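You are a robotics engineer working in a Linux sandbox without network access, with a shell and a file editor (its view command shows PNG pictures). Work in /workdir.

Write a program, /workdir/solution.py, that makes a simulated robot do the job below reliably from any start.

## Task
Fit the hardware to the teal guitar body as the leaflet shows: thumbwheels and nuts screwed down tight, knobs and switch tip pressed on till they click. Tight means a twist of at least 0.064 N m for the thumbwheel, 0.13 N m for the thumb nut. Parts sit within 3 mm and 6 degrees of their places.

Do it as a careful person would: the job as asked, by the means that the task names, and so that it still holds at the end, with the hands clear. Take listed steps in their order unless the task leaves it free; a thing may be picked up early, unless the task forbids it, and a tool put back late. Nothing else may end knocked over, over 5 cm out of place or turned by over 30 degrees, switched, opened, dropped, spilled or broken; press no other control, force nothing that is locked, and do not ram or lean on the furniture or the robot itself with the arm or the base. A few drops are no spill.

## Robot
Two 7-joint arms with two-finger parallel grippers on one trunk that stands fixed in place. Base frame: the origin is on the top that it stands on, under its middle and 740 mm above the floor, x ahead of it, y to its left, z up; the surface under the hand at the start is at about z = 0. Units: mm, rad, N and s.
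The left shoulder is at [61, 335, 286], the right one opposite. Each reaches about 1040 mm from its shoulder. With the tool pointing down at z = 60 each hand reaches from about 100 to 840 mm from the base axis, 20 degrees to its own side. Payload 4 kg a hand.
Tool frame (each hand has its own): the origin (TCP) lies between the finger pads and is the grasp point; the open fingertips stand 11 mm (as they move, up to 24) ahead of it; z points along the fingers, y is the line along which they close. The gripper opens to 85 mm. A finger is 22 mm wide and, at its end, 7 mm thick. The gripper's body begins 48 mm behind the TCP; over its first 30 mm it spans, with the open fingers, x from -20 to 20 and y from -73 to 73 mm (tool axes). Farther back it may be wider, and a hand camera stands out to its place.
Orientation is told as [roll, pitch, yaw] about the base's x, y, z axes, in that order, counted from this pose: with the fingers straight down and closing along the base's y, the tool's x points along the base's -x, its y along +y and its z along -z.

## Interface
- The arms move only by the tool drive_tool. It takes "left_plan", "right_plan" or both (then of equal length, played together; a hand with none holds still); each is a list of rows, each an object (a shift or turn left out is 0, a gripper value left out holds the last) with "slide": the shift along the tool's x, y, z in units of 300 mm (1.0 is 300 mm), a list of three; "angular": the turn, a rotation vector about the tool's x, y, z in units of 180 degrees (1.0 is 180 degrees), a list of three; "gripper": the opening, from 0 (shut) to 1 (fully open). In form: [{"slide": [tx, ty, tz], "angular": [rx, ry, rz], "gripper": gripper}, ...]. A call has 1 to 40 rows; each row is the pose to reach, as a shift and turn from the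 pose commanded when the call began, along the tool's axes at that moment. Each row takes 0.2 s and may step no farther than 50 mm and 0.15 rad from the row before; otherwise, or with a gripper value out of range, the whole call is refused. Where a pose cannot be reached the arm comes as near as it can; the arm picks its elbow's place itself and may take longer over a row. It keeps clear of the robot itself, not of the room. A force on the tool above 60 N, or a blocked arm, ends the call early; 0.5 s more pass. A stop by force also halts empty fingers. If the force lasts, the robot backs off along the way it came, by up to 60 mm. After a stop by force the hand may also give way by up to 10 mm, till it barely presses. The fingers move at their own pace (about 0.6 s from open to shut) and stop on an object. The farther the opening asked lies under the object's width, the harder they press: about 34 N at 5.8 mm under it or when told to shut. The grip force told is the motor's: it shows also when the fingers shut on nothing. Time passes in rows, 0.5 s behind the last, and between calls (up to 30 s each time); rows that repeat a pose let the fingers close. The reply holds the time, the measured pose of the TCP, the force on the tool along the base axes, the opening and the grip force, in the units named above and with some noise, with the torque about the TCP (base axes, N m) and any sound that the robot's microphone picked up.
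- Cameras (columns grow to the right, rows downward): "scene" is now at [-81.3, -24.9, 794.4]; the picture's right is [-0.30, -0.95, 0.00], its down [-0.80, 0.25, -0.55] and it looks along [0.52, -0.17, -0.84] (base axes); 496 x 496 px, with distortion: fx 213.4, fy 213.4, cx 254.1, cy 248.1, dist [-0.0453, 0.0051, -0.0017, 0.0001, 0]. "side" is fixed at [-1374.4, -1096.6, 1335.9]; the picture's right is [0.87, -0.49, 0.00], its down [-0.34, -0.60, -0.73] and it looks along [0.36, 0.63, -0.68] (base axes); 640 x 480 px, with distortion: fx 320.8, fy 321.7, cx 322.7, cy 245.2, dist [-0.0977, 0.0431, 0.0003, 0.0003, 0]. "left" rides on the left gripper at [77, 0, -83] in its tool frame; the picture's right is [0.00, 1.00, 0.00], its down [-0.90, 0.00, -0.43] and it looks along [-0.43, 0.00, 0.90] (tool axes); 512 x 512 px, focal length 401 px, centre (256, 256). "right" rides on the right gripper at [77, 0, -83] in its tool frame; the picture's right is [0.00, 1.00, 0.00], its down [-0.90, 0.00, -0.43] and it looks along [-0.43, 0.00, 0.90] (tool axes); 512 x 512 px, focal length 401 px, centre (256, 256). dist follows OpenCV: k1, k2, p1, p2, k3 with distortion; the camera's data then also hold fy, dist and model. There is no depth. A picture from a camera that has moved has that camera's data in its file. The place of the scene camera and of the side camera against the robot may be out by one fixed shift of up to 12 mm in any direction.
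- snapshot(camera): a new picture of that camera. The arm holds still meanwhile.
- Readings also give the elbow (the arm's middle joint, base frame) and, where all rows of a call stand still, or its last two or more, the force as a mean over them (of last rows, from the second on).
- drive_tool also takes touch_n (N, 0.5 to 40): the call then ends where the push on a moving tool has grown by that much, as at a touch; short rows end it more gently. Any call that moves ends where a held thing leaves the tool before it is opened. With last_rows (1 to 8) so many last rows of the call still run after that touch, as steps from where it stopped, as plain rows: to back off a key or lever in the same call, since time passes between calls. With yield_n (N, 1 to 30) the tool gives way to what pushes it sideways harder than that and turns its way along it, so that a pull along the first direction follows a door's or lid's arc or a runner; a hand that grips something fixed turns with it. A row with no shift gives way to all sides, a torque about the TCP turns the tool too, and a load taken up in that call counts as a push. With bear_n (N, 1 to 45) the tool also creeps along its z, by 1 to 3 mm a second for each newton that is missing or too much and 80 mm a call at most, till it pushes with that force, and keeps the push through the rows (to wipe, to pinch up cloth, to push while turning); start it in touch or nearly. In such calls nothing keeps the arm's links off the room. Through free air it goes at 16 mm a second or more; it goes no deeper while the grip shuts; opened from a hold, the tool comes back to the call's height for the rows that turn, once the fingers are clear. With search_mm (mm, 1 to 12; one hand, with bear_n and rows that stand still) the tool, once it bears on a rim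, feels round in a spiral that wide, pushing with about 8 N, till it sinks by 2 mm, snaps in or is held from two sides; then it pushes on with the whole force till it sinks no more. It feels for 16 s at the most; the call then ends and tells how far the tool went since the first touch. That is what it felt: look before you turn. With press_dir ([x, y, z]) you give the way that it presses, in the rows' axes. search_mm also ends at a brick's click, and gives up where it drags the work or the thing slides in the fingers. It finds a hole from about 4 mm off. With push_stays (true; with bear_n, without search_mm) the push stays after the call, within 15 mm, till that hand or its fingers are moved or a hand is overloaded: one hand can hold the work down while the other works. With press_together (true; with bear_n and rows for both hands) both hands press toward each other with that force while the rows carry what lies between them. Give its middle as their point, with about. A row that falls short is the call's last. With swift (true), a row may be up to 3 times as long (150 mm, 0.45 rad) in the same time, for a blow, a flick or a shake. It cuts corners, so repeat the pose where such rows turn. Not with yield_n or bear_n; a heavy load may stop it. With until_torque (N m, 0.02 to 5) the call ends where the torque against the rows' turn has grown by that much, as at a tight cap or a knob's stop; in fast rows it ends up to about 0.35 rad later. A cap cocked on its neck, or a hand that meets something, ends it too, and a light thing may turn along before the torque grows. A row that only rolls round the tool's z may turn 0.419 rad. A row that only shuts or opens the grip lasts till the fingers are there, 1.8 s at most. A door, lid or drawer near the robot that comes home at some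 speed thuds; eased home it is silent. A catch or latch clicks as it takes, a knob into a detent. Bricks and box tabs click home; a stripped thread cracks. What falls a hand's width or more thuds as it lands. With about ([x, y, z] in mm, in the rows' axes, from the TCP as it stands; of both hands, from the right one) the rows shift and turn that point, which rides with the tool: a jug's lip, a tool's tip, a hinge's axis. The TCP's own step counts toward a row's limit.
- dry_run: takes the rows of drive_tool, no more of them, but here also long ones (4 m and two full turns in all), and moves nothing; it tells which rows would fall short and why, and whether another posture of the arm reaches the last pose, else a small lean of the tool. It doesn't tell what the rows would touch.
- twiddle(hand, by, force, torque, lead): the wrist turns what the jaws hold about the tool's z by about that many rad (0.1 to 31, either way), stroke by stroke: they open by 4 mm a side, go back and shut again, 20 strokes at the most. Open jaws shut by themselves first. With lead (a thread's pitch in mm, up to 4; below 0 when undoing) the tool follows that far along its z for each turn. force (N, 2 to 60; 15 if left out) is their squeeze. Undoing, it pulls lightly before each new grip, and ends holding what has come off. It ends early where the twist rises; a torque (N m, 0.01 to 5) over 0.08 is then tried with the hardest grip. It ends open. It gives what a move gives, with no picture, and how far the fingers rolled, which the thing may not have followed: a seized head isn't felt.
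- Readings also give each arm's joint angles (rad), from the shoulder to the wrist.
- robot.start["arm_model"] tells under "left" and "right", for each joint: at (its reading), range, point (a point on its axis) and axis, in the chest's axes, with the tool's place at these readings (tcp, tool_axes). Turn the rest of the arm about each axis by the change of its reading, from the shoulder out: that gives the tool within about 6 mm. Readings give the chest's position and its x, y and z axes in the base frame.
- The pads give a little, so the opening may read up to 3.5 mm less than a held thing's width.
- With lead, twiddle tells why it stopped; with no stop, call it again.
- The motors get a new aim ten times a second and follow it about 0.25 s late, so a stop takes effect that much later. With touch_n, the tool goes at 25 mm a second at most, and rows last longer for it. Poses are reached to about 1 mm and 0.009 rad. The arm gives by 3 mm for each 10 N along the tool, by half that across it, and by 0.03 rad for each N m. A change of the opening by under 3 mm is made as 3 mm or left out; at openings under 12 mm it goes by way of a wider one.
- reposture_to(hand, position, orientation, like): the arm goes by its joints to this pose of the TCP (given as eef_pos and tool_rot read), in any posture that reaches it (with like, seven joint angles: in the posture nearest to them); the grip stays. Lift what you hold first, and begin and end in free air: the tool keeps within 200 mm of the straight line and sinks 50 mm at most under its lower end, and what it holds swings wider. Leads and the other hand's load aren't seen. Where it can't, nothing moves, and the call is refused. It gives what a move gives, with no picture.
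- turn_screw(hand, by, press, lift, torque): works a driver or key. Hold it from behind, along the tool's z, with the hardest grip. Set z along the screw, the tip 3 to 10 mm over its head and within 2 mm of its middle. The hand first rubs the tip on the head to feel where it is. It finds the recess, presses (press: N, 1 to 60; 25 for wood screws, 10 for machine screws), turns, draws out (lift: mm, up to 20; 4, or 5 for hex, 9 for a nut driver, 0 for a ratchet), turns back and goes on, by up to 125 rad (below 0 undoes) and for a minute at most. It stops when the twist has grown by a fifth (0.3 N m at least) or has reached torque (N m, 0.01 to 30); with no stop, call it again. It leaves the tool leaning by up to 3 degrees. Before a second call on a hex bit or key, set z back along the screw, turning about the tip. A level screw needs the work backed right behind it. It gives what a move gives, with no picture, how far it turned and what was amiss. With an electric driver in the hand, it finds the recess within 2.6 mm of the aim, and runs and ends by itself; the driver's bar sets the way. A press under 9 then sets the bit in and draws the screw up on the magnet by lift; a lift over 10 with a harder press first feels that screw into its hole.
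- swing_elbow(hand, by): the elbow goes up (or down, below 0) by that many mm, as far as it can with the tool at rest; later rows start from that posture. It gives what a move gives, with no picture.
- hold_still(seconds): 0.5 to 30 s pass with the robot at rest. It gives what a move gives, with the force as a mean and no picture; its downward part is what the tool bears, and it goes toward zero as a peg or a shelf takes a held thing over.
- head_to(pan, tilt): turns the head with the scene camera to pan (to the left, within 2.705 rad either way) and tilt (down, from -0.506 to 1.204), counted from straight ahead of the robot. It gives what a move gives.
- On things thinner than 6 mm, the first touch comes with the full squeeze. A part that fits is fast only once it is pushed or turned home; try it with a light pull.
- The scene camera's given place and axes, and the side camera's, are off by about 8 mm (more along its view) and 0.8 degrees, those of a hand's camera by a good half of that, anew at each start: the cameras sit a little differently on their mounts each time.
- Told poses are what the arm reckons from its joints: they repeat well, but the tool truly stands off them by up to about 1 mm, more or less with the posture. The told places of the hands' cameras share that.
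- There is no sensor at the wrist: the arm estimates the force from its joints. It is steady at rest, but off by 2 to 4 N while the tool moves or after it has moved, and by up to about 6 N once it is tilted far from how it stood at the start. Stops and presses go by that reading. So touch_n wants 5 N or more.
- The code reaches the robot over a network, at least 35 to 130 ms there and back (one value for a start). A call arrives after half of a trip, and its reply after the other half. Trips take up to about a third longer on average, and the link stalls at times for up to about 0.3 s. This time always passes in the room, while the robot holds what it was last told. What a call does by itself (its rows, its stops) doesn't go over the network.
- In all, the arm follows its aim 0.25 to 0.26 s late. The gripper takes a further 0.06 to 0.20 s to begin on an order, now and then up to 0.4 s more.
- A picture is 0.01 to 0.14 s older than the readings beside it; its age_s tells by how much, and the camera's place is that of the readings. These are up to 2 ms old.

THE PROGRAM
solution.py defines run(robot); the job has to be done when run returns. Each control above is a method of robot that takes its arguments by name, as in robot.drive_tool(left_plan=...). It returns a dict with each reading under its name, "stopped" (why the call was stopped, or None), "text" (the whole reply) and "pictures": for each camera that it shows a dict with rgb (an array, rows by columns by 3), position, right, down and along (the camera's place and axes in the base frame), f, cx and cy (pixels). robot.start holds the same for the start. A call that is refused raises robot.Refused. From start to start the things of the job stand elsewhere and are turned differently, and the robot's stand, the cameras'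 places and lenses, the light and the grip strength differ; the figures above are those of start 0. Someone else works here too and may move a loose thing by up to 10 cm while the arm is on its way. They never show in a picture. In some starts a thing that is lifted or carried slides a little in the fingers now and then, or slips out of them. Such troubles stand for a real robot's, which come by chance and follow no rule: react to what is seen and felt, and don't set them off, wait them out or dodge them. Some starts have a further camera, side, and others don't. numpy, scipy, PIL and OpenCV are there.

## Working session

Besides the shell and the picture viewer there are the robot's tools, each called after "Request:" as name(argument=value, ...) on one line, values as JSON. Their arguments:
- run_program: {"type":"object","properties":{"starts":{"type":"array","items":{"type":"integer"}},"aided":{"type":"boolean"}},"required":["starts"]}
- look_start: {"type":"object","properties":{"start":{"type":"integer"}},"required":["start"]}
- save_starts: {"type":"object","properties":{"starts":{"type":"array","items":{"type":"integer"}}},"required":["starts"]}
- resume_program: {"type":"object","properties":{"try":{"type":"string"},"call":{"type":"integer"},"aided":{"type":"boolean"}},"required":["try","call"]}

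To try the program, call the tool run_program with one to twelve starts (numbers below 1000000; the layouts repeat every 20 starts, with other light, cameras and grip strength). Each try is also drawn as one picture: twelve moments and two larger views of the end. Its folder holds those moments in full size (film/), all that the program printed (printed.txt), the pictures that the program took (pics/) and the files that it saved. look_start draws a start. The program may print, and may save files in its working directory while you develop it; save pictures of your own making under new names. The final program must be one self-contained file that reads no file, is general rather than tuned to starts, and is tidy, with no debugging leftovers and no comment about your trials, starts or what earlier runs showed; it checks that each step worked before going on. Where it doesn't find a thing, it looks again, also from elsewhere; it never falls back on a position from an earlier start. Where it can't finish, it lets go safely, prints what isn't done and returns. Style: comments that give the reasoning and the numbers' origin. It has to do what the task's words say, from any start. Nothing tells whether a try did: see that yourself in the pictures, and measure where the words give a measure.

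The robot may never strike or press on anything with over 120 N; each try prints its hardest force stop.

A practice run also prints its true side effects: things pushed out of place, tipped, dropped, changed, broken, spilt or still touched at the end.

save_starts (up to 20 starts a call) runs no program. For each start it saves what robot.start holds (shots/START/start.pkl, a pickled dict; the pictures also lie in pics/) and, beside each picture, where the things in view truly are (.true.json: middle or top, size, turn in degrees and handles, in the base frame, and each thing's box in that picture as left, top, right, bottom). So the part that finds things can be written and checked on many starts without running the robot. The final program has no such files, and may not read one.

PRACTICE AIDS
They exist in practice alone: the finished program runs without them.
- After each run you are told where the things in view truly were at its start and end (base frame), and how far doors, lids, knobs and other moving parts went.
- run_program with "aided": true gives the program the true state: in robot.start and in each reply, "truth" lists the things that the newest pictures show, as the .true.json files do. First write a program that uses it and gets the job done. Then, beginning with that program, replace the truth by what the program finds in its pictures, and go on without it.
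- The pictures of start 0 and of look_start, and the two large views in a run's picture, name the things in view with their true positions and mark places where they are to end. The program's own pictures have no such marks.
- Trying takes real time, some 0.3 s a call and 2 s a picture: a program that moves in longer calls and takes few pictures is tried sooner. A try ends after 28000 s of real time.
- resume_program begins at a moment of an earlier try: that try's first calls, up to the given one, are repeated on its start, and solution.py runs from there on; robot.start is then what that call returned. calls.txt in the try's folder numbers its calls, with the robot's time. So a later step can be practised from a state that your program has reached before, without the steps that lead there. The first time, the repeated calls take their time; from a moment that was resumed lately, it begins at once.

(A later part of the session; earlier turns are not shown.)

```bash
cd /workdir; cat src/e_edges.py src/f_body.py src/g_parts.py
```

```text
# ---------------------------------------------------------------- fitting shapes to edges

class Edges:
    """Points on a thing's edges, each with the edge's direction and the normals of its two faces.

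    A smooth edge, as between the facets of a cylinder, shows only where it is the silhouette."""

    def __init__(self, points, tangents, faces, smooth):
        self.points, self.tangents, self.faces, self.smooth = points, tangents, faces, smooth

    def __add__(self, other):
        return Edges(*map(np.concatenate, zip(vars(self).values(), vars(other).values())))

    def __getitem__(self, chosen):
        return Edges(*(values[chosen] for values in vars(self).values()))

    def moved(self, pose):
        return Edges(pose.apply(self.points), self.tangents @ pose.R.T, self.faces @ pose.R.T, self.smooth)

    def seen_from(self, eye):
        facing = (unit(eye - self.points)[:, None] * self.faces).sum(-1)
        return np.where(self.smooth, facing.prod(1) < 0, facing.max(1) > 0.2)


def join(edges):
    return functools.reduce(Edges.__add__, edges)


def edge(start, end, faces, smooth=False):
    count = math.ceil(np.linalg.norm(end - start) / 3)
    points = start + np.outer((np.arange(count) + 0.5) / count, end - start)
    return Edges(points, np.tile(unit(end - start), (count, 1)), np.tile(faces, (count, 1, 1)), np.full(count, smooth))


def lifted(polygon, z):
    return np.column_stack([polygon, np.full(len(polygon), float(z))])


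def rim(polygon, z, face=UP, walled=False):
    """The edge round a counter-clockwise polygon on a level face; walled if the face ends there."""
    corners = lifted(polygon, z)
    return join(edge(a, b, [face, np.cross(unit(b - a), UP) if walled else face])
                for a, b in zip(corners, np.roll(corners, -1, 0)))


def solid(polygon, low, high, rounding=0.0):
    """The edges of an upright prism. A rounded top edge shows halfway round its bend, 0.3 radii in and down."""
    corners = lifted(polygon, low)
    walls = np.cross(unit(np.roll(corners, -1, 0) - corners), UP)
    uprights = [edge(corner, corner + (high - low - rounding) * UP, faces, len(polygon) > 8)
                for corner, faces in zip(corners, zip(walls, np.roll(walls, 1, 0)))]
    top = polygon * (1 - 0.6 * rounding / np.ptp(polygon, axis=0))
    return join([rim(top, high - 0.3 * rounding, UP, True), rim(polygon, low, -UP, True), *uprights])


def contrast(steps):
    return np.linalg.norm(steps, axis=-1)


def trace(view, edges, reach, strength=contrast):
    """Look across each edge, up to reach pixels, for the strongest step in colour.

    Returns which points are in view, the pixels found, the direction searched and the strengths."""
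    pixels = view.project(edges.points)
    along = unit(view.project(edges.points + 0.1 * edges.tangents) - pixels)
    across = along[:, ::-1] * [-1, 1]
    shown = view.shows(pixels) & edges.seen_from(view.camera.p)
    pixels, along, across = pixels[shown], along[shown], across[shown]
    offsets = np.arange(-reach - 1, reach + 1.1, 0.25)
    lines = pixels[:, None] + offsets[:, None] * across[:, None]
    profile = sum(view.colours(lines + k * along[:, None]) for k in (-1, 0, 1)) / 3
    steps, offsets = strength(profile[:, 8:] - profile[:, :-8]), offsets[4:-4]
    # Of two edges the nearer is preferred, and a slope at the window's end is no edge.
    peaks = (steps[:, 1:-1] >= steps[:, :-2]) & (steps[:, 1:-1] > steps[:, 2:])
    merit = peaks * steps[:, 1:-1] / (1 + 2 * (offsets[1:-1] / reach) ** 2)
    row, k = np.arange(len(steps)), merit.argmax(1) + 1
    before, best, after = steps[row, k - 1], steps[row, k], steps[row, k + 1]
    fine = np.clip(0.125 * (before - after) / np.minimum(before - 2 * best + after, -1e-6), -0.2, 0.2)
    return shown, pixels + (offsets[k] + fine)[:, None] * across, across, np.maximum(best, 0) * peaks.any(1)


def fit_edges(scene, spread, reaches, strength=contrast):
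    """Find the values x for which scene(x), a list of (view, edges), lies on the pictures' edges.

    spread is how far each value may be expected from 0. Returns x and, for each view, the number
    of points in view and how many of them lie on an edge."""
    spread = np.maximum(spread, 1e-6)
    x = np.zeros(len(spread))
    for reach in reaches:
        traced = [trace(view, edges, reach, strength) for view, edges in scene(x)]

        def misses(values):
            return np.concatenate([((view.project(edges.points[shown]) - pixels) * across).sum(1)
                                   for (view, edges), (shown, pixels, across, _) in zip(scene(values), traced)])

        miss = misses(x)
        slopes = np.stack([misses(x + step) - miss for step in np.diag(spread) * 1e-3], 1) * 1e3
        clear = clearness(np.concatenate([t[3] for t in traced]))
        # Cauchy weights; the fit is linear enough to keep one set of slopes while they settle.
        step = np.zeros(len(x))
        for scale in (reach, reach / 2, reach / 4, reach / 4, reach / 4):
            weights = clear / (scale ** 2 + (miss + slopes @ step) ** 2)
            step = -np.linalg.solve(slopes.T * weights @ slopes + np.eye(len(x)), slopes.T * weights @ miss + x / spread)
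        x = x + step * spread
    on_edge = clear * np.exp(-(miss + slopes @ step) ** 2 / 2)
    counts = [len(t[3]) for t in traced]
    return x, np.array(counts), np.array([part.sum() for part in np.split(on_edge, np.cumsum(counts)[:-1])])


def clearness(strength):
    """0 to 1. The pictures' grain makes steps of up to about 8 of 255 levels."""
    return strength ** 4 / (strength ** 4 + 12.0 ** 4)


def nudged(pose, x, axes=np.eye(3)):
    """The pose shifted by x[:3] and turned about its origin by x[3:6], both along these axes."""
    return Pose(pose.p + axes @ x[:3], turn(axes @ x[3:6]) @ pose.R)


def agreement(view, edges, shifts, most=1000):
    """For each shift, the sum of how well the picture's edges run along these; each counts up to 1."""
    edges = edges[edges.seen_from(view.camera.p)]
    every = 1 + len(edges.points) // most
    points, tangents = edges.points[::every], edges.tangents[::every]
    if not len(points):
        return np.zeros(len(shifts))
    dx, dy = unit(view.project(points + 0.1 * tangents) - view.project(points)).T
    pixels = view.project(points + shifts[:, None])
    alike = (sample(view.directions, pixels) * np.stack([dx * dx - dy * dy, 2 * dx * dy], -1)).sum(-1)
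    return every * (alike * view.shows(pixels)).sum(-1)


def locate(views, edges, pose, spread, axes=np.eye(3), x=(0,), y=(0,), z=(0,), roll=(0,), pitch=(0,), yaw=(0,)):
    """Fit a rigid shape to the pictures, starting from the best of all these nudges to its pose.

    Returns the pose and, for each view, a match from 0 to 1: the share of the edges that lie where
    the pose puts them and run its way. What is out of view counts against it beyond half of the shape."""
    shifts, turns = np.array(list(itertools.product(x, y, z)), float), list(itertools.product(roll, pitch, yaw))
    start = pose
    if len(shifts) * len(turns) > 1:
        turned = [edges.moved(nudged(pose, np.r_[0.0, 0, 0, angles], axes)) for angles in turns]
        scores = np.array([sum(agreement(view, shape, shifts @ axes.T, 150) for view in views) for shape in turned])
        i, j = np.unravel_index(scores.argmax(), scores.shape)
        start = nudged(pose, np.r_[shifts[j], turns[i]], axes)

    def scene(values):
        moved = edges.moved(nudged(start, values, axes))
        return [(view, moved) for view in views]

    values, shown, found = fit_edges(scene, spread, (4, 3, 2, 2))
    along, facing = np.array([(max(0, agreement(view, shape, np.zeros((1, 3)))[0]), shape.seen_from(view.camera.p).sum())
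                              for view, shape in scene(values)]).T
    return nudged(start, values, axes), np.sqrt(found * along) / np.maximum(shown, facing / 2 + 1)


def span(reach, step=1.0):
    """Even steps through 0 that reach about so far to each side."""
    count = round(reach / step)
    return np.arange(-count, count + 1) * step


# ---------------------------------------------------------------- the guitar body

# The body's frame: the origin is the middle of the bridge pickup's cavity on the top face, x points
# to the neck. All sizes were measured in the hand cameras' pictures.
MAT_TOP, BODY_TOP = 2.0, 46.0
OUTLINE = np.array([
    (-187, 0), (-182, 55), (-165, 98), (-135, 132), (-100, 148), (-70, 151), (-35, 141), (5, 119), (35, 107),
    (65, 105), (110, 114), (160, 125), (190, 117), (212, 88), (205, 70), (188, 50), (190, 27), (190, -30),
    (160, -35), (146, -50), (155, -68), (178, -82), (182, -98), (165, -112), (120, -112), (65, -105),
    (30, -111), (-10, -132), (-45, -148), (-80, -152), (-120, -141), (-160, -106), (-181, -58)], float)
CAVITIES = [box(39.3, 71.2), box(39.3, 71.2, 97)]
NECK_POCKET = box(50, 53.7, 153.1)
POCKET_EDGES = rim(NECK_POCKET, 0)[rim(NECK_POCKET, 0).points[:, 0] < 175]     # it is open towards the neck
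RECESS_EDGES = rim(CAVITIES[0], 0) + rim(CAVITIES[1], 0) + POCKET_EDGES
POSTS, STUDS = [(-41, -37), (-41, 37)], [(-91, -41), (-91, 41)]
POTS = [(-13, -98), (-63, -116), (-113, -106), (-148, -68)]
PINS, SWITCH = [(52, -72), (112, -75)], (152, 84)
# What stands on the body, as (polygon, foot, top). Shafts show 0.5 mm thinner than they are.
FITTINGS = [(circle(diameter, *at, corners=16), low, high) for places, diameter, low, high in (
    (POSTS, 12, 0, 2), (POSTS, 4.5, 2, 19.5), (STUDS, 5.5, 0, 30), (POTS, 5.3, 2, 13.5),
    (PINS, 12, 0, 6), (PINS, 3.5, 6, 13.5), ([SWITCH], 11, 0, 6), ([SWITCH], 3, 6, 20)) for at in places]
FITTINGS += [(circle(11, corners=6)[::-1, ::-1] + at, 0, 2) for at in POTS]
LANDMARKS = join([RECESS_EDGES, *(solid(*fitting) for fitting in FITTINGS)])


def wood_to_teal(steps):
    return steps @ [-1.0, 1.0, 1.0]


def spot_body(view, grid, yaws):
    """Match the outline to the picture's teal. Returns the score (about 1 for the body) and the pose."""
    pixels = view.project(grid.at(BODY_TOP))
    red, green, blue = np.moveaxis(view.colours(pixels), -1, 0)
    teal = (green > 1.15 * red + 3) & (blue > 1.03 * red)
    # The varnish mirrors the lamps, so white counts neither for nor against.
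    glare = np.minimum(red, blue) > (np.median(green[teal]) if teal.any() else 255)
    evidence = (np.where(teal, 1.0, np.where(glare, 0.0, -1.0)) * view.shows(pixels)).astype(np.float32)
    patch = Grid((-260, -260), (260 + grid.cell / 2,) * 2, grid.cell)
    border = np.ones((int(40 / grid.cell) | 1,) * 2)
    matches = []
    for yaw in yaws:
        outline, *recesses = [polygon @ turn_z(yaw)[:2, :2].T for polygon in [OUTLINE, NECK_POCKET] + CAVITIES]
        inside = patch.fill(outline)
        template = (1.5 * inside - 0.5 * cv2.dilate(inside, border) - 4.0 * patch.fill(*recesses)) / inside.sum()
        scores = cv2.filter2D(evidence, -1, template.astype(np.float32), borderType=cv2.BORDER_CONSTANT)
        matches.append((scores.max(), upright([*grid.xy.reshape(-1, 2)[scores.argmax()], BODY_TOP], yaw)))
    return max(matches, key=lambda match: match[0])


def respot_body(view, body, reach):
    grid = Grid(body.p[:2] - 260 - reach, body.p[:2] + 260 + reach, 3)
    return spot_body(view, grid, body.yaw + np.radians(np.arange(-30, 31, 2)))


def calibrate(views, body):
    """Fit the camera's mount and the body's pose to the recesses' edges, seen from all round.

    Returns both, and the share of the edges that were found where the fit puts them."""
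    def scene(x):
        edges = RECESS_EDGES.moved(nudged(body, x[6:]))
        return [(view.remount(x[:6]), edges) for view in views]

    spread = [6, 6, 8, 0.012, 0.012, 0.012, 10, 10, 3, 0, 0, 0.05]
    x, shown, found = fit_edges(scene, spread, (25, 25, 20, 16, 12, 8, 6, 4, 3, 2), wood_to_teal)
    scene(x)
    return x[:6], nudged(body, x[6:]), found.sum() / max(shown.sum(), 1)


def mat_colour(views, body):
    """The mat is the dull, dark ground round the body."""
    around = body.apply(lifted(np.vstack([OUTLINE * 1.12, OUTLINE * 1.2]), MAT_TOP - BODY_TOP))
    colours = np.vstack([view.colours(view.project(around))[view.shows(view.project(around))] for view in views])
    dull = (colours.max(1) < 1.35 * colours.min(1)) & (colours[:, 1] < 140)
    if dull.sum() < 8:
        raise Trouble('the mat round the body is not in view')
    return np.median(colours[dull], 0)


# ---------------------------------------------------------------- the parts

# Bounds on View.tones (light, warm, lime). Steel mirrors the room, so its light varies most.
STEEL = (0.1, -0.15, -0.06), (1.6, 0.25, 0.06)
GOLD = (0.0, 0.7, 0.2), (1.6, 2.2, 0.7)
BLACK = (-1.3, -0.1, -0.05), (0.6, 0.28, 0.06)
MIXED = (-0.2, -0.15, -0.06), (1.6, 0.9, 0.25)      # steel with gold on it
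WHITE = (0.7, -0.05, -0.04), (1.5, 0.2, 0.05)
CREAM = (0.6, 0.22, 0.04), (1.4, 0.55, 0.16)
ORANGE = (-0.4, 0.85, -0.15), (1.0, 2.4, 0.45)
MAT = (-0.9, -0.12, -0.04), (0.7, 0.11, 0.04)
WOOD = (-0.4, 0.4, 0.02), (1.0, 0.72, 0.12)


def within(tones, bounds):
    """1 inside the bounds, falling to 0 outside."""
    beyond = np.maximum(0, np.maximum(bounds[0] - tones, tones - bounds[1]))
    return np.exp(-((beyond / [0.15, 0.08, 0.04]) ** 2).sum(-1))


class Posture:
    """One way for a part to lie: what shows from above, in a level frame under its middle."""

    def __init__(self, kind, polygons, height, period, offset=Pose()):
        self.kind, self.height, self.period = kind, height, period
        self.offset = offset        # the part's own frame
        self.edges = join(rim(polygon, height) for polygon in polygons)
        grid = Grid((-65, -65), (65, 65), 0.5)
        inside = grid.fill(polygons[0])
        self.face = grid.at(height)[cv2.erode(inside - grid.fill(*polygons[1:]), np.ones((5, 5))) > 0][::7]
        self.around = grid.at(0)[cv2.dilate(inside, np.ones((33, 33))) > cv2.dilate(inside, np.ones((29, 29)))][::23]


class Kind:
    """A sort of part. Its frame has the origin under its middle and, once fitted, the body's axes."""

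    def __init__(self, name, paint, outline, height, period, seats, entry, low, holes=(), marks=(),
                 rest=0.0, rounding=0.0):
        self.name, self.paint, self.outline, self.height = name, paint, outline, height
        self.period = period        # the turn after which it looks the same; 0 for a round one
        self.turns = np.array([turn_z(yaw) for yaw in np.arange(0, 6.28, period or math.pi / 12)])
        self.alike = [Pose(R=axes) for axes in self.turns]
        self.seats = [Pose(seat) for seat in seats]     # where it belongs, in the body's frame
        self.entry = entry          # how high over the body it first meets what it slides over or into
        self.low = low              # how far above its underside the fingertips end
        self.rest = rest            # how high above the table it is kept
        self.marks = np.array([mark.mean(0) for mark in marks])     # spots of another colour on its top
        self.radius = np.linalg.norm(outline, axis=1).max()
        self.half = half_x, half_y = np.ptp(outline, axis=0) / 2
        self.corners = np.vstack([lifted(outline, 0), lifted(outline, height)])
        self.blocks = [self.corners]    # its convex pieces
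        self.edges = join([solid(outline, 0, height, rounding), *(rim(hole, 0, -UP) for hole in holes),
                           *(rim(polygon, height) for polygon in [*holes, *marks])])
        self.proud = self.edges[self.edges.points[:, 2] + seats[0][2] > -0.1]     # what shows once it is fitted
        self.standing = Posture(self, [outline, *holes, *marks], height, period)
        self.lying = Posture(self, [box(height, 2 * half_y)], half_x * (2 if period else 1), math.pi,
                             Pose((-height / 2, 0, half_x), turn_y(math.pi / 2)))
        self.inverted = Posture(self, [polygon[::-1] * [1, -1] for polygon in [outline, *holes]], height, period,
                                Pose(UP * height, np.diag([1.0, -1.0, -1.0])))
        # How it may come to rest after a fall, as far as that looks different from afar.
        self.postures = ([self.standing] + [self.lying] * bool(height > 0.8 * half_x)
                         + [self.inverted] * bool(marks or period > math.pi))


def bores(diameter, *places):
    return [circle(diameter, *at, corners=12) for at in places or [(0, 0)]]


POLES = [circle(5, x, y, 8) for x in (-9, 9) for y in range(-25, 26, 10)]
SADDLES = [box(5.4, 8.6, 0, 10.4 * (k - 2.5)) for k in range(6)]
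GUARD_OUTLINE = np.array([(-56, 2), (-40, -19), (30, -25), (54, -20), (43, 22), (-54, 22)], float)

WHEEL = Kind('thumbwheel', STEEL, circle(19), 8, 0, [(*at, 2) for at in POSTS], 20, 1.3, bores(5.2))
BRIDGE = Kind('bridge', MIXED, box(14, 88), 9, math.pi, [(-41, 0, 10)], 20, 1.5,
              bores(5.8, (0, -37), (0, 37)), SADDLES)
SPACER = Kind('spacer', BLACK, circle(16), 8, 0, [(*at, 0) for at in STUDS], 30, 1.6, bores(6.6))
TAILPIECE = Kind('tailpiece', STEEL, box(18, 102), 12, math.pi, [(-91, 0, 8)], 30, 2, bores(6.8, (0, -41), (0, 41)))
NUT = Kind('thumb nut', GOLD, circle(19), 12, 0, [(*at, 20) for at in STUDS], 30, 3, bores(6.2))
BLACK_PICKUP = Kind('bridge pickup', BLACK, box(38, 70), 22, math.pi, [(0, 0, -12)], 0, 13.5, marks=POLES, rounding=3)
SILVER_PICKUP = Kind('neck pickup', STEEL, box(38, 70), 22, math.pi, [(97, 0, -12)], 0, 13.5, marks=POLES, rounding=3)
RING = Kind('pickup ring', CREAM, box(48, 92), 8, math.pi, [(0, 0, 0), (97, 0, 0)], 10, 1.6, [box(39.5, 71.7)])
RING.blocks = [np.vstack([lifted(wall, 0), lifted(wall, 8)]) for side in (-1, 1)
               for wall in (box(4.3, 92, 21.9 * side), box(48, 10.2, 0, 40.9 * side))]
GUARD = Kind('pickguard', WHITE, GUARD_OUTLINE, 3, 2 * math.pi, [(82, -72, 6)], 13.5, -1,
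             bores(5.3, (-30, 0), (30, -3)), rest=12)
SWITCH_RING = Kind('switch ring', BLACK, circle(33), 3, 0, [(*SWITCH, 0)], 6, -0.7, [circle(13)], rest=12)
TIP = Kind('switch tip', ORANGE, circle(12), 16, 0, [(*SWITCH, 10)], 20, 4, rounding=1)
TONE_KNOB = Kind('tone knob', BLACK, circle(25), 16, 0, [(*at, 2) for at in POTS[2:]], 13.5, 3, rounding=1)
VOLUME_KNOB = Kind('volume knob', CREAM, circle(25), 16, 0, [(*at, 2) for at in POTS[:2]], 13.5, 3, rounding=1)
TONE_KNOB.edges = TONE_KNOB.proud = TONE_KNOB.edges + rim(circle(22), 16)   # on black, its top's flat shows best
LEAFLET_ORDER = [WHEEL, BRIDGE, SPACER, TAILPIECE, NUT, BLACK_PICKUP, SILVER_PICKUP, RING, GUARD, SWITCH_RING,
                 TIP, TONE_KNOB, VOLUME_KNOB]


# The task asks for 0.064 and 0.13 N m; half as much again covers the noise of the wrist's reading.
TORQUES = {WHEEL: 0.1, NUT: 0.2}
THREADS = {WHEEL: 5.0, NUT: 6.0}    # how far above its seat a part meets its thread
PITCH = 1.0
PRESSED_ON = (TIP, TONE_KNOB, VOLUME_KNOB)
PICKUPS = (BLACK_PICKUP, SILVER_PICKUP)


class Part:
    def __init__(self, kind, pose):
        self.kind, self.pose = kind, pose
        self.ends_known = False     # of a lying part: whether it has been seen which end has the hole,
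        self.ends_tried = False     # and whether that has been tried where it is now
        self.fast = False           # whether it has been screwed tight or has clicked
        self.home = None            # once it is fitted: which of its kind's seats it has taken,
        self.seat = None            # and its measured pose in the body's frame

    @property
    def middle(self):
        return self.pose.apply(UP * self.kind.height / 2)

    @property
    def lies(self):
        return abs(self.pose.R[2, 2]) < 0.5

    @property
    def inverted(self):
        return self.pose.R[2, 2] <= -0.5

    @property
    def posture(self):
        return self.kind.lying if self.lies else self.kind.inverted if self.inverted else self.kind.standing

    @property
    def stands(self):
        return self.posture is self.kind.standing

    @property
    def needs_both_hands(self):
        """A long part is turned over by passing it from hand to hand, a round one by leaning the hand."""
        return bool(self.kind.period) and not self.stands

    @property
    def frame(self):
        """The level frame on the ground under it. If it lies, x points from its underside to its top."""
        if self.lies:
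            return upright(self.middle - UP * self.kind.half[0], math.atan2(self.pose.R[1, 2], self.pose.R[0, 2]))
        return upright(self.middle - UP * self.kind.height / 2, self.pose.yaw)

    def swap_ends(self):
        self.pose = self.pose @ self.kind.inverted.offset

    def prism(self):
        corners = self.pose.apply(self.kind.corners)
        if self.seat is not None:
            return Prism(hull(corners), corners[:, 2].max(), 0.7)
        return Prism(hull(corners), corners[:, 2].max() + 2, 2)

    def measure(self, views, edges, reach, rises, floor):
        """Fit its edges to the pictures, up to reach to the side and by these rises from its pose.

        Returns the match. If that is poor the part may lie on something or lean, and that is tried too."""
        frame, radius = self.frame, self.kind.radius
        own, turns = frame.inverse() @ self.pose, bool(self.kind.period or self.lies)
        edges, yaws = edges.moved(own), span(2 * turns) * 1.2 / radius
        level, leaning = [1, 1, 1, 0, 0, 0.05 * turns], [1, 1, 1, 0.04, 0.04, 0.05 * turns]
        pose, match = locate(views, edges, frame, level, frame.R, span(reach), span(reach), rises, yaw=yaws)
        # A step of tilt moves the rim by 1.6 mm; a part caught on one edge leans by up to 0.4 rad.
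        half_x, half_y = self.kind.half
        wider = [(level, dict(x=span(9, 1.5), y=span(9, 1.5), z=np.arange(-12, 28, 1.5), yaw=2 * yaws)),
                 (leaning, dict(x=span(3, 1.5), y=span(3, 1.5), z=span(7.5, 1.5),
                                roll=span(min(8 / half_y, 0.4), 1.6 / half_y), pitch=span(min(8 / half_x, 0.4), 1.6 / half_x)))]
        for spread, ranges in wider:
            if match.mean() < 0.72:
                other, other_match = locate(views, edges, pose, spread, frame.R, **ranges)
                if other_match.mean() > match.mean() + 0.07:
                    log('      wider', pose.local(other.p), Rotation.from_matrix(other.R @ pose.R.T).as_rotvec(degrees=True), match, other_match)  # DEV
                    pose, match = other, other_match
        if pose.p[2] < floor - 2:
            # Nothing sinks into what it rests on: one of two edges that run close together was taken for the other.
            pose, match = locate(views, edges, upright([*pose.p[:2], floor], pose.yaw), np.multiply(level, [1, 1, 0, 0, 0, 1]),
                                 frame.R, span(4, 0.5), span(4, 0.5))
        self.pose = pose @ own
        return match

    def shows_hole(self, view, z):
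        """Whether its end at height z is darker in the middle. Light falls off towards the table, so the
        middle is compared with its two level sides."""
        across = unit(np.cross(self.pose.R[:, 2], UP)) if self.lies else self.pose.R[:, 0]
        along = np.cross(self.pose.R[:, 2], across)
        points = self.pose.apply(UP * z) + span(4, 0.5)[:, None, None] * across + span(1)[:, None] * along
        light = view.colours(view.project(points)).mean((1, 2))
        log('      hole', z, light.round())  # DEV
        return light[4:-4].min() < 0.8 * (light[:2].mean() + light[-2:].mean()) / 2
```

```bash
cd /workdir; cat src/h_find.py src/i_grips.py
```

```text
# ---------------------------------------------------------------- the table and what stands on it

def ground_kinds(view, points):
    """For each point, whether the picture shows mat, wood or the teal body there."""
    pixels = view.project(points)
    tones = view.tones(sample(cv2.blur(view.rgb, (3, 3)), pixels))
    return np.array([within(tones, MAT) > 0.6, within(tones, WOOD) > 0.6, tones[..., 1] < -0.15]) & view.shows(pixels)


def shaped(mask, operation, size):
    """A morphological operation with a disc that is size cells wide."""
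    disc = cv2.getStructuringElement(cv2.MORPH_ELLIPSE, (size, size))
    return cv2.morphologyEx(mask.astype(np.uint8), operation, disc) > 0


class Room:
    """The room above the table. Whatever a camera has looked through onto bare ground is free;
    the rest is taken as filled, up to a little over the leaflet's 265 mm."""
    CELL, LEVELS = 6, 47

    def __init__(self, views, body, prisms, earlier=None):
        self.grid = grid = earlier.grid if earlier else Grid((-120, body.p[1] - 800), (900, body.p[1] + 800), self.CELL)
        ground = grid.at(MAT_TOP / 2)
        mat, wood, _ = np.sum([ground_kinds(view, ground) for view in views], 0)
        shown = np.sum([view.shows(view.project(ground)) for view in views], 0)
        outline = body.apply(lifted(OUTLINE, 0))
        guitar = shaped(grid.fill(outline), cv2.MORPH_DILATE, 7)
        # Dark grey is mat only if it joins the ground round the body: shade looks just the same.
        pieces, _ = ndimage.label(shaped((2 * mat > shown) | guitar, cv2.MORPH_OPEN, 7))
        on_mat = (pieces == grid.lookup(pieces.astype(np.float32), body.p[None])[0]) & (2 * mat > shown)
        self.mat = cv2.boxPoints(cv2.minAreaRect(grid.xy[on_mat].astype(np.float32)))
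        self.on_mat = grid.fill(self.mat)
        table = hull(np.vstack([grid.xy[shaped(wood > 0, cv2.MORPH_OPEN, 5)], self.mat]))
        self.wall = table[:, 0].max()
        clear, blocked = np.sum([self.carve(view, outline, prisms) for view in views], 0, np.uint8)
        levels = np.arange(self.LEVELS)[:, None, None] * self.CELL
        heights = np.where(clear > 0, levels, self.LEVELS * self.CELL).min(0)
        # Other kits stand beyond the mat's ends. Their glass valves let the ground show, but not their caps.
        along, ends = body.local(ground)[..., 0], body.local(lifted(self.mat, 0))[:, 0]
        beyond = (along < ends.min()) | (along > ends.max())
        caps = (clear == 0) & (blocked > 1) & (np.roll(clear, -2, 0) > 0) & (levels < 120) & beyond
        # More pictures let more rays through the glass, so caps that have once been seen are kept.
        self.caps = np.maximum((caps * (levels + self.CELL)).max(0), earlier.caps if earlier else 0)
        heights = np.maximum(heights, self.caps)
        # The body, the parts and the robot's own feet, which stand before x = 130, have exact shapes instead.
        tall = (heights > 30) & (grid.fill(table) > 0) & (ground[..., 0] > 130) & (grid.fill(outline) == 0)
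        tall = shaped(tall, cv2.MORPH_OPEN, 3)
        # Their wooden holder passes for table too, so they get a low, wide foot.
        foot = tall | shaped(tall, cv2.MORPH_DILATE, 5) & beyond
        self.heights = np.where(tall, heights, 30 * foot)
        free = self.heights[..., None] <= np.arange(self.LEVELS + 30) * self.CELL
        self.space = ndimage.distance_transform_edt(free) * self.CELL
        level = (self.on_mat == 1) & (mat > 0), (self.on_mat == 0) & (wood > 0) & (ground[..., 0] > 130)
        self.flat = sum(ndimage.distance_transform_edt(ndimage.binary_fill_holes(area) & ~foot & (self.on_mat == 1 - k))
                        for k, area in enumerate(level)) * self.CELL

    def bare(self, view, grid):
        mat, wood, _ = ground_kinds(view, grid.at(MAT_TOP / 2))
        return wood | mat & (grid.fill(self.mat) > 0)

    def carve(self, view, outline, prisms):
        """For each level and cell, whether this camera looks past it at the ground, and whether at something else."""
        grid, eye = self.grid, view.camera.p
        fine = Grid(grid.low, grid.xy[-1, -1], 3)

        def cast(xy, z):
            return eye[:2] + (xy[..., :2] - eye[:2]) * eye[2] / max(eye[2] - z, 1)

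        parts = fine.fill(*(hull(np.vstack([prism.polygon, cast(prism.polygon, prism.top)])) for prism in prisms))
        guitar = shaped(fine.fill(outline, cast(outline, BODY_TOP)), cv2.MORPH_DILATE, 5)
        shown = view.shows(view.project(fine.at(0)))
        strange = shown & ~(self.bare(view, fine) | guitar & ground_kinds(view, fine.at(0))[2])
        # Glass and print have gaps that pass for ground: specks go, then gaps are closed and a margin is added.
        strange = shaped(strange & ~shaped(parts, cv2.MORPH_DILATE, 5), cv2.MORPH_OPEN, 3)
        strange = shaped(shaped(strange, cv2.MORPH_CLOSE, 13), cv2.MORPH_DILATE, 3)
        verdict = (shaped(shown, cv2.MORPH_ERODE, 5) * (1 + strange)).astype(np.uint8)
        verdicts = np.array([sample(verdict, fine.pixels(cast(grid.xy, z)), cv2.INTER_NEAREST, cv2.BORDER_CONSTANT)
                             * (z < eye[2] - 40) for z in range(0, self.LEVELS * self.CELL, self.CELL)])
        return verdicts == 1, verdicts == 2

    def floor(self, point):
        return MAT_TOP * float(self.grid.lookup(self.on_mat, np.array([point]))[0])

    def gaps(self, centres, radii):
        cells = (centres - [*self.grid.low, 0]) / self.CELL
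        space = ndimage.map_coordinates(self.space, np.moveaxis(cells, -1, 0), order=1, mode='nearest')
        return np.minimum(space - self.CELL / 2, self.wall - centres[..., 0]) - radii


# ---------------------------------------------------------------- finding parts

def propose(field, grid, posture):
    """Where the edges in a field of directions run like the posture's, as (score, place, yaw)."""
    shrink = 2 if posture.kind.radius > 20 else 1
    field = cv2.resize(field, None, fx=1 / shrink, fy=1 / shrink, interpolation=cv2.INTER_AREA)
    (rows, columns, _), half = field.shape, math.ceil(60 / shrink)
    # The field's rows run along x, so an edge at the angle a to x has the doubled angle pi - 2a there.
    agreement = [np.pad(cv2.transform(field, 100 * np.array([[-math.cos(a), math.sin(a)]])).astype(np.int16), half)
                 for a in np.arange(16) * math.pi / 8]
    yaws = np.arange(0, posture.period or 0.01, math.pi / (20 * shrink))
    sums = np.zeros((len(yaws), rows, columns), np.int16)
    for total, yaw in zip(sums, yaws):
        edges = posture.edges.moved(upright((0, 0, 0), yaw))
        bins = np.round(np.arctan2(edges.tangents[:, 1], edges.tangents[:, 0]) * 16 / math.pi).astype(int) % 16
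        for direction, (i, j) in zip(bins, np.round(edges.points[:, :2] / shrink).astype(int) + half):
            total += agreement[direction][i:i + rows, j:j + columns]
    best = sums.max(0) / (100 * len(posture.edges.points))
    peaks = np.argwhere((best >= cv2.dilate(best, np.ones((9, 9)))) & (best > (0.3 if posture.period else 0.45)))
    return [(best[i, j], grid.low + shrink * np.array([i, j]) + (shrink - 1) / 2, yaws[sums[:, i, j].argmax()])
            for i, j in peaks]


def shows_marks(view, kind, frame):
    """Whether the face that is up has the kind's poles or saddles: steel on the black pickup, else gold."""
    marks, face = (view.tones(np.median(view.colours(view.project(frame.apply(points))), 0))
                   for points in (lifted(kind.marks, kind.height), kind.standing.face))
    lighter, warmer, _ = marks - face
    return lighter > 0.15 if kind is BLACK_PICKUP else warmer > 0.2


def paint_fits(view, posture, frame):
    """0 to 1: whether the picture has the part's colours there."""
    kind = posture.kind
    colours = view.colours(view.project(frame.apply(posture.face)))
    tones = view.tones(np.median(colours, 0))
    fit = within(tones, (BLACK[0], STEEL[1]) if kind in PICKUPS else kind.paint)
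    # Under a lamp's glare gold turns as white as steel; such a picture tells little.
    if np.median(colours[:, 1]) > 235 and kind.paint in (STEEL, GOLD):
        fit = max(fit, 0.8)
    if kind is TIP:
        # Orange is far redder than gold; their tones differ little where there is hardly any blue.
        fit *= tones[1] / 2 - tones[2] > 0.38
    if kind in PICKUPS and posture is kind.standing:
        # Black shines like steel, so the poles tell the two apart.
        fit *= shows_marks(view, BLACK_PICKUP, frame) == (kind is BLACK_PICKUP)
    if len(kind.marks) and posture is kind.inverted:
        fit *= not shows_marks(view, kind, frame)
    return float(fit)


def sightings(view, postures, room, anywhere):
    """What may be parts in these postures, each given with its floor's height, as (score, posture, frame)."""
    grid, fields = view.footprint(), {}
    grounds = room.bare(view, grid).astype(np.uint8), ground_kinds(view, grid.at(BODY_TOP))[2].astype(np.uint8)
    for posture, foot in postures:
        bare = grounds[int(foot > BODY_TOP / 2)]
        z = 4 * round((foot + posture.height) / 4)
        if z not in fields:
            pixels = view.project(grid.at(z))
            # Wood grain stays under 2.5 levels a mm.
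            fields[z] = directions(view.colours(pixels), 0.8, 2.5) * view.shows(pixels)[..., None]
        for _, place, yaw in sorted(propose(fields[z], grid, posture), key=lambda p: -p[0])[:25]:
            frame = upright([*place, foot], yaw)
            # Parts lie on bare ground, unlike their pictures on the leaflet and the knobs of other things.
            free = min(1.0, max(grid.lookup(bare, frame.apply(posture.around)).mean() / 0.5, 0.8 * anywhere))
            if free * paint_fits(view, posture, frame) > 0.4:
                frame, match = locate([view], posture.kind.edges.moved(posture.offset), frame,
                                      [1, 1, 0, 0, 0, 0.05 * bool(posture.period)])
                yield match[0] * free * paint_fits(view, posture, frame), posture, frame


def search(views, postures, room, anywhere):
    """Join the sightings of several pictures to parts, as (score, part), the best first."""
    groups = []
    for number, view in enumerate(views):
        for score, posture, frame in sorted(sightings(view, postures, room, anywhere), key=lambda s: -s[0]):
            group = next((g for g in groups if g[0] is posture and np.linalg.norm(g[1].p - frame.p) < 8), None)
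            if group is None:
                groups.append([posture, frame, {number: score}])
            else:
                if score > max(group[2].values()):
                    group[1] = frame
                group[2].setdefault(number, score)
    found = []
    for posture, frame, scores in groups:
        # A part may be hidden in the other pictures, but a second sighting makes it surer.
        first, second = sorted([*scores.values(), 0], reverse=True)[:2]
        found.append((0.75 * first + 0.25 * max(second, first / 2), Part(posture.kind, frame @ posture.offset)))
    return sorted(found, key=lambda item: -item[0])


# ---------------------------------------------------------------- grips

SPARE = 10.0    # how much wider than a part the fingers open for it
QUARTER = math.pi / 2

# Where the fingers may close on a part, in its frame: the camera's heading, the width between the pads,
# the place between them, and how far above its underside the fingertips end. The cost ranks the choices.
Hold = collections.namedtuple('Hold', 'cost heading width x y low')
Grip = collections.namedtuple('Grip', 'cost width tool')


def holds(kind):
    if kind in (BRIDGE, TAILPIECE):
        return [Hold(abs(y) / 25, QUARTER, 2 * kind.half[0], 0, y, kind.low) for y in (0, -18, 18)]
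    if kind in PICKUPS:
        return [Hold(0, QUARTER, 38, 0, 0, kind.low), Hold(0.2, 0, 70, 0, 0, kind.low)]
    if kind is RING:
        # Beside the bridge there is no room for a finger, so a ring may also go by its 10 mm end wall,
        # with the inner finger above the pickup.
        return ([Hold(abs(y) / 25, QUARTER, 48, 0, y, kind.low) for y in (0, -20, 20)]
                + [Hold(0.6, 0, 10.2, 0, y, 4.5) for y in (-40.9, 40.9)])
    if kind is GUARD:
        # One pad lies flat on its straight edge, 22 mm from its origin.
        return [Hold(abs(x) / 25, heading, width, x, 22 - width / 2, kind.low)
                for heading in (0, math.pi) for x, width in ((0, 45.4), (-25, 43.2), (25, 47))]
    # Next to a wall a round part is taken nearer to the pads' edge.
    return [Hold(abs(x) / 2, 0, 2 * kind.outline[0, 0], x, 0, kind.low) for x in (0, -5, 5)]


def end_holds(part):
    """Holds near one end of a long part, which leave the other end to the other hand."""
    kind = part.kind
    if kind is GUARD:
        return [hold._replace(y=-hold.y if part.inverted else hold.y) for hold in holds(kind) if hold.x]
    return [Hold(0, heading, kind.height if part.lies else 2 * kind.half[0], 0, y, min(kind.low, 4))
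            for heading in (-QUARTER, QUARTER) for y in (-23, 23)]


def lying_holds(kind):
    """Holds across and along a round part that lies on its side."""
    return [Hold(0, k * QUARTER, width, 0, 0, max(1.3, kind.radius - 8))
            for k, width in enumerate([2 * kind.outline[0, 0], kind.height] * 2)]


def tool_for(hold, lean, corner):
    """The tool's pose with the pads' lowest corner at the hold's height, this far along the heading."""
    axes = tool_axes(hold.heading, lean)
    lowest = turn_z(hold.heading)[:, 0] * corner + [hold.x, hold.y, hold.low]
    return Pose(lowest - axes @ [-math.copysign(PAD_HALF, lean), 0, tip_reach(hold.width)], axes)


def gripped(tool, part):
    """The part's pose in the tool's frame once the pads have set it square between them."""
    held = tool.inverse() @ part.pose
    closing = held.R[1]
    square = unit(closing * ([0, 0, 1] if abs(closing[2]) > 0.7 else [1, 1, 0]))
    middle = Pose(UP * part.kind.height / 2)
    return held @ middle @ Pose(R=turn(np.cross(square, closing))) @ middle.inverse()


def grips(part, by_an_end=False):
    """The ways to grip a part, in its level frame, the best first."""
    kind, found = part.kind, []
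    # The fingertips reach 3 mm down a flat-sided part, or half way; at a lying round one 2 mm past its axis.
    highest = middle_highest = max(part.posture.height - 3, part.posture.height / 2)
    rolls = part.lies and not kind.period
    if rolls:
        highest, middle_highest = kind.radius - 2, kind.radius - 0.4
    choices = lying_holds(kind) if rolls else end_holds(part) if by_an_end else holds(kind)
    # Raised by 2.2 mm the fingertips clear the mat's edge beside a part on the bare table.
    for hold, rise in itertools.product(choices, (0, 2.2, 4)):
        hold = hold._replace(cost=hold.cost + rise / 4, low=hold.low + rise)
        if hold.low > highest:
            continue
        for lean in (0, 0.15, -0.15, 0.3, -0.3, 0.45, -0.45, 0.6):
            # A leaning pad reaches deepest at its corner, so the corner is brought to 6 mm from the middle.
            corner = -math.copysign(6 if lean else PAD_HALF, lean)
            if hold.low + 6 * math.tan(abs(lean)) <= middle_highest:
                found.append(Grip(hold.cost + 0.3 * bool(lean) + 2.5 * abs(lean), hold.width, tool_for(hold, lean, corner)))
        if rolls and hold.heading == math.pi:
            # Taken at 62 degrees towards its hole, it stands on the hole when the hand leans 28 degrees
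            # the other way. The pads cover 6.5 mm of its length and stay clear of the table both times.
            for lean in (1.08, 0.96, 0.84):
                corner = 6.5 - kind.height / 2 - (kind.radius - hold.low) / math.tan(lean)
                found.append(Grip(hold.cost + 0.5 + 3 * (1.08 - lean), hold.width, tool_for(hold, lean, corner)))
    return sorted(found, key=lambda grip: grip.cost)
```

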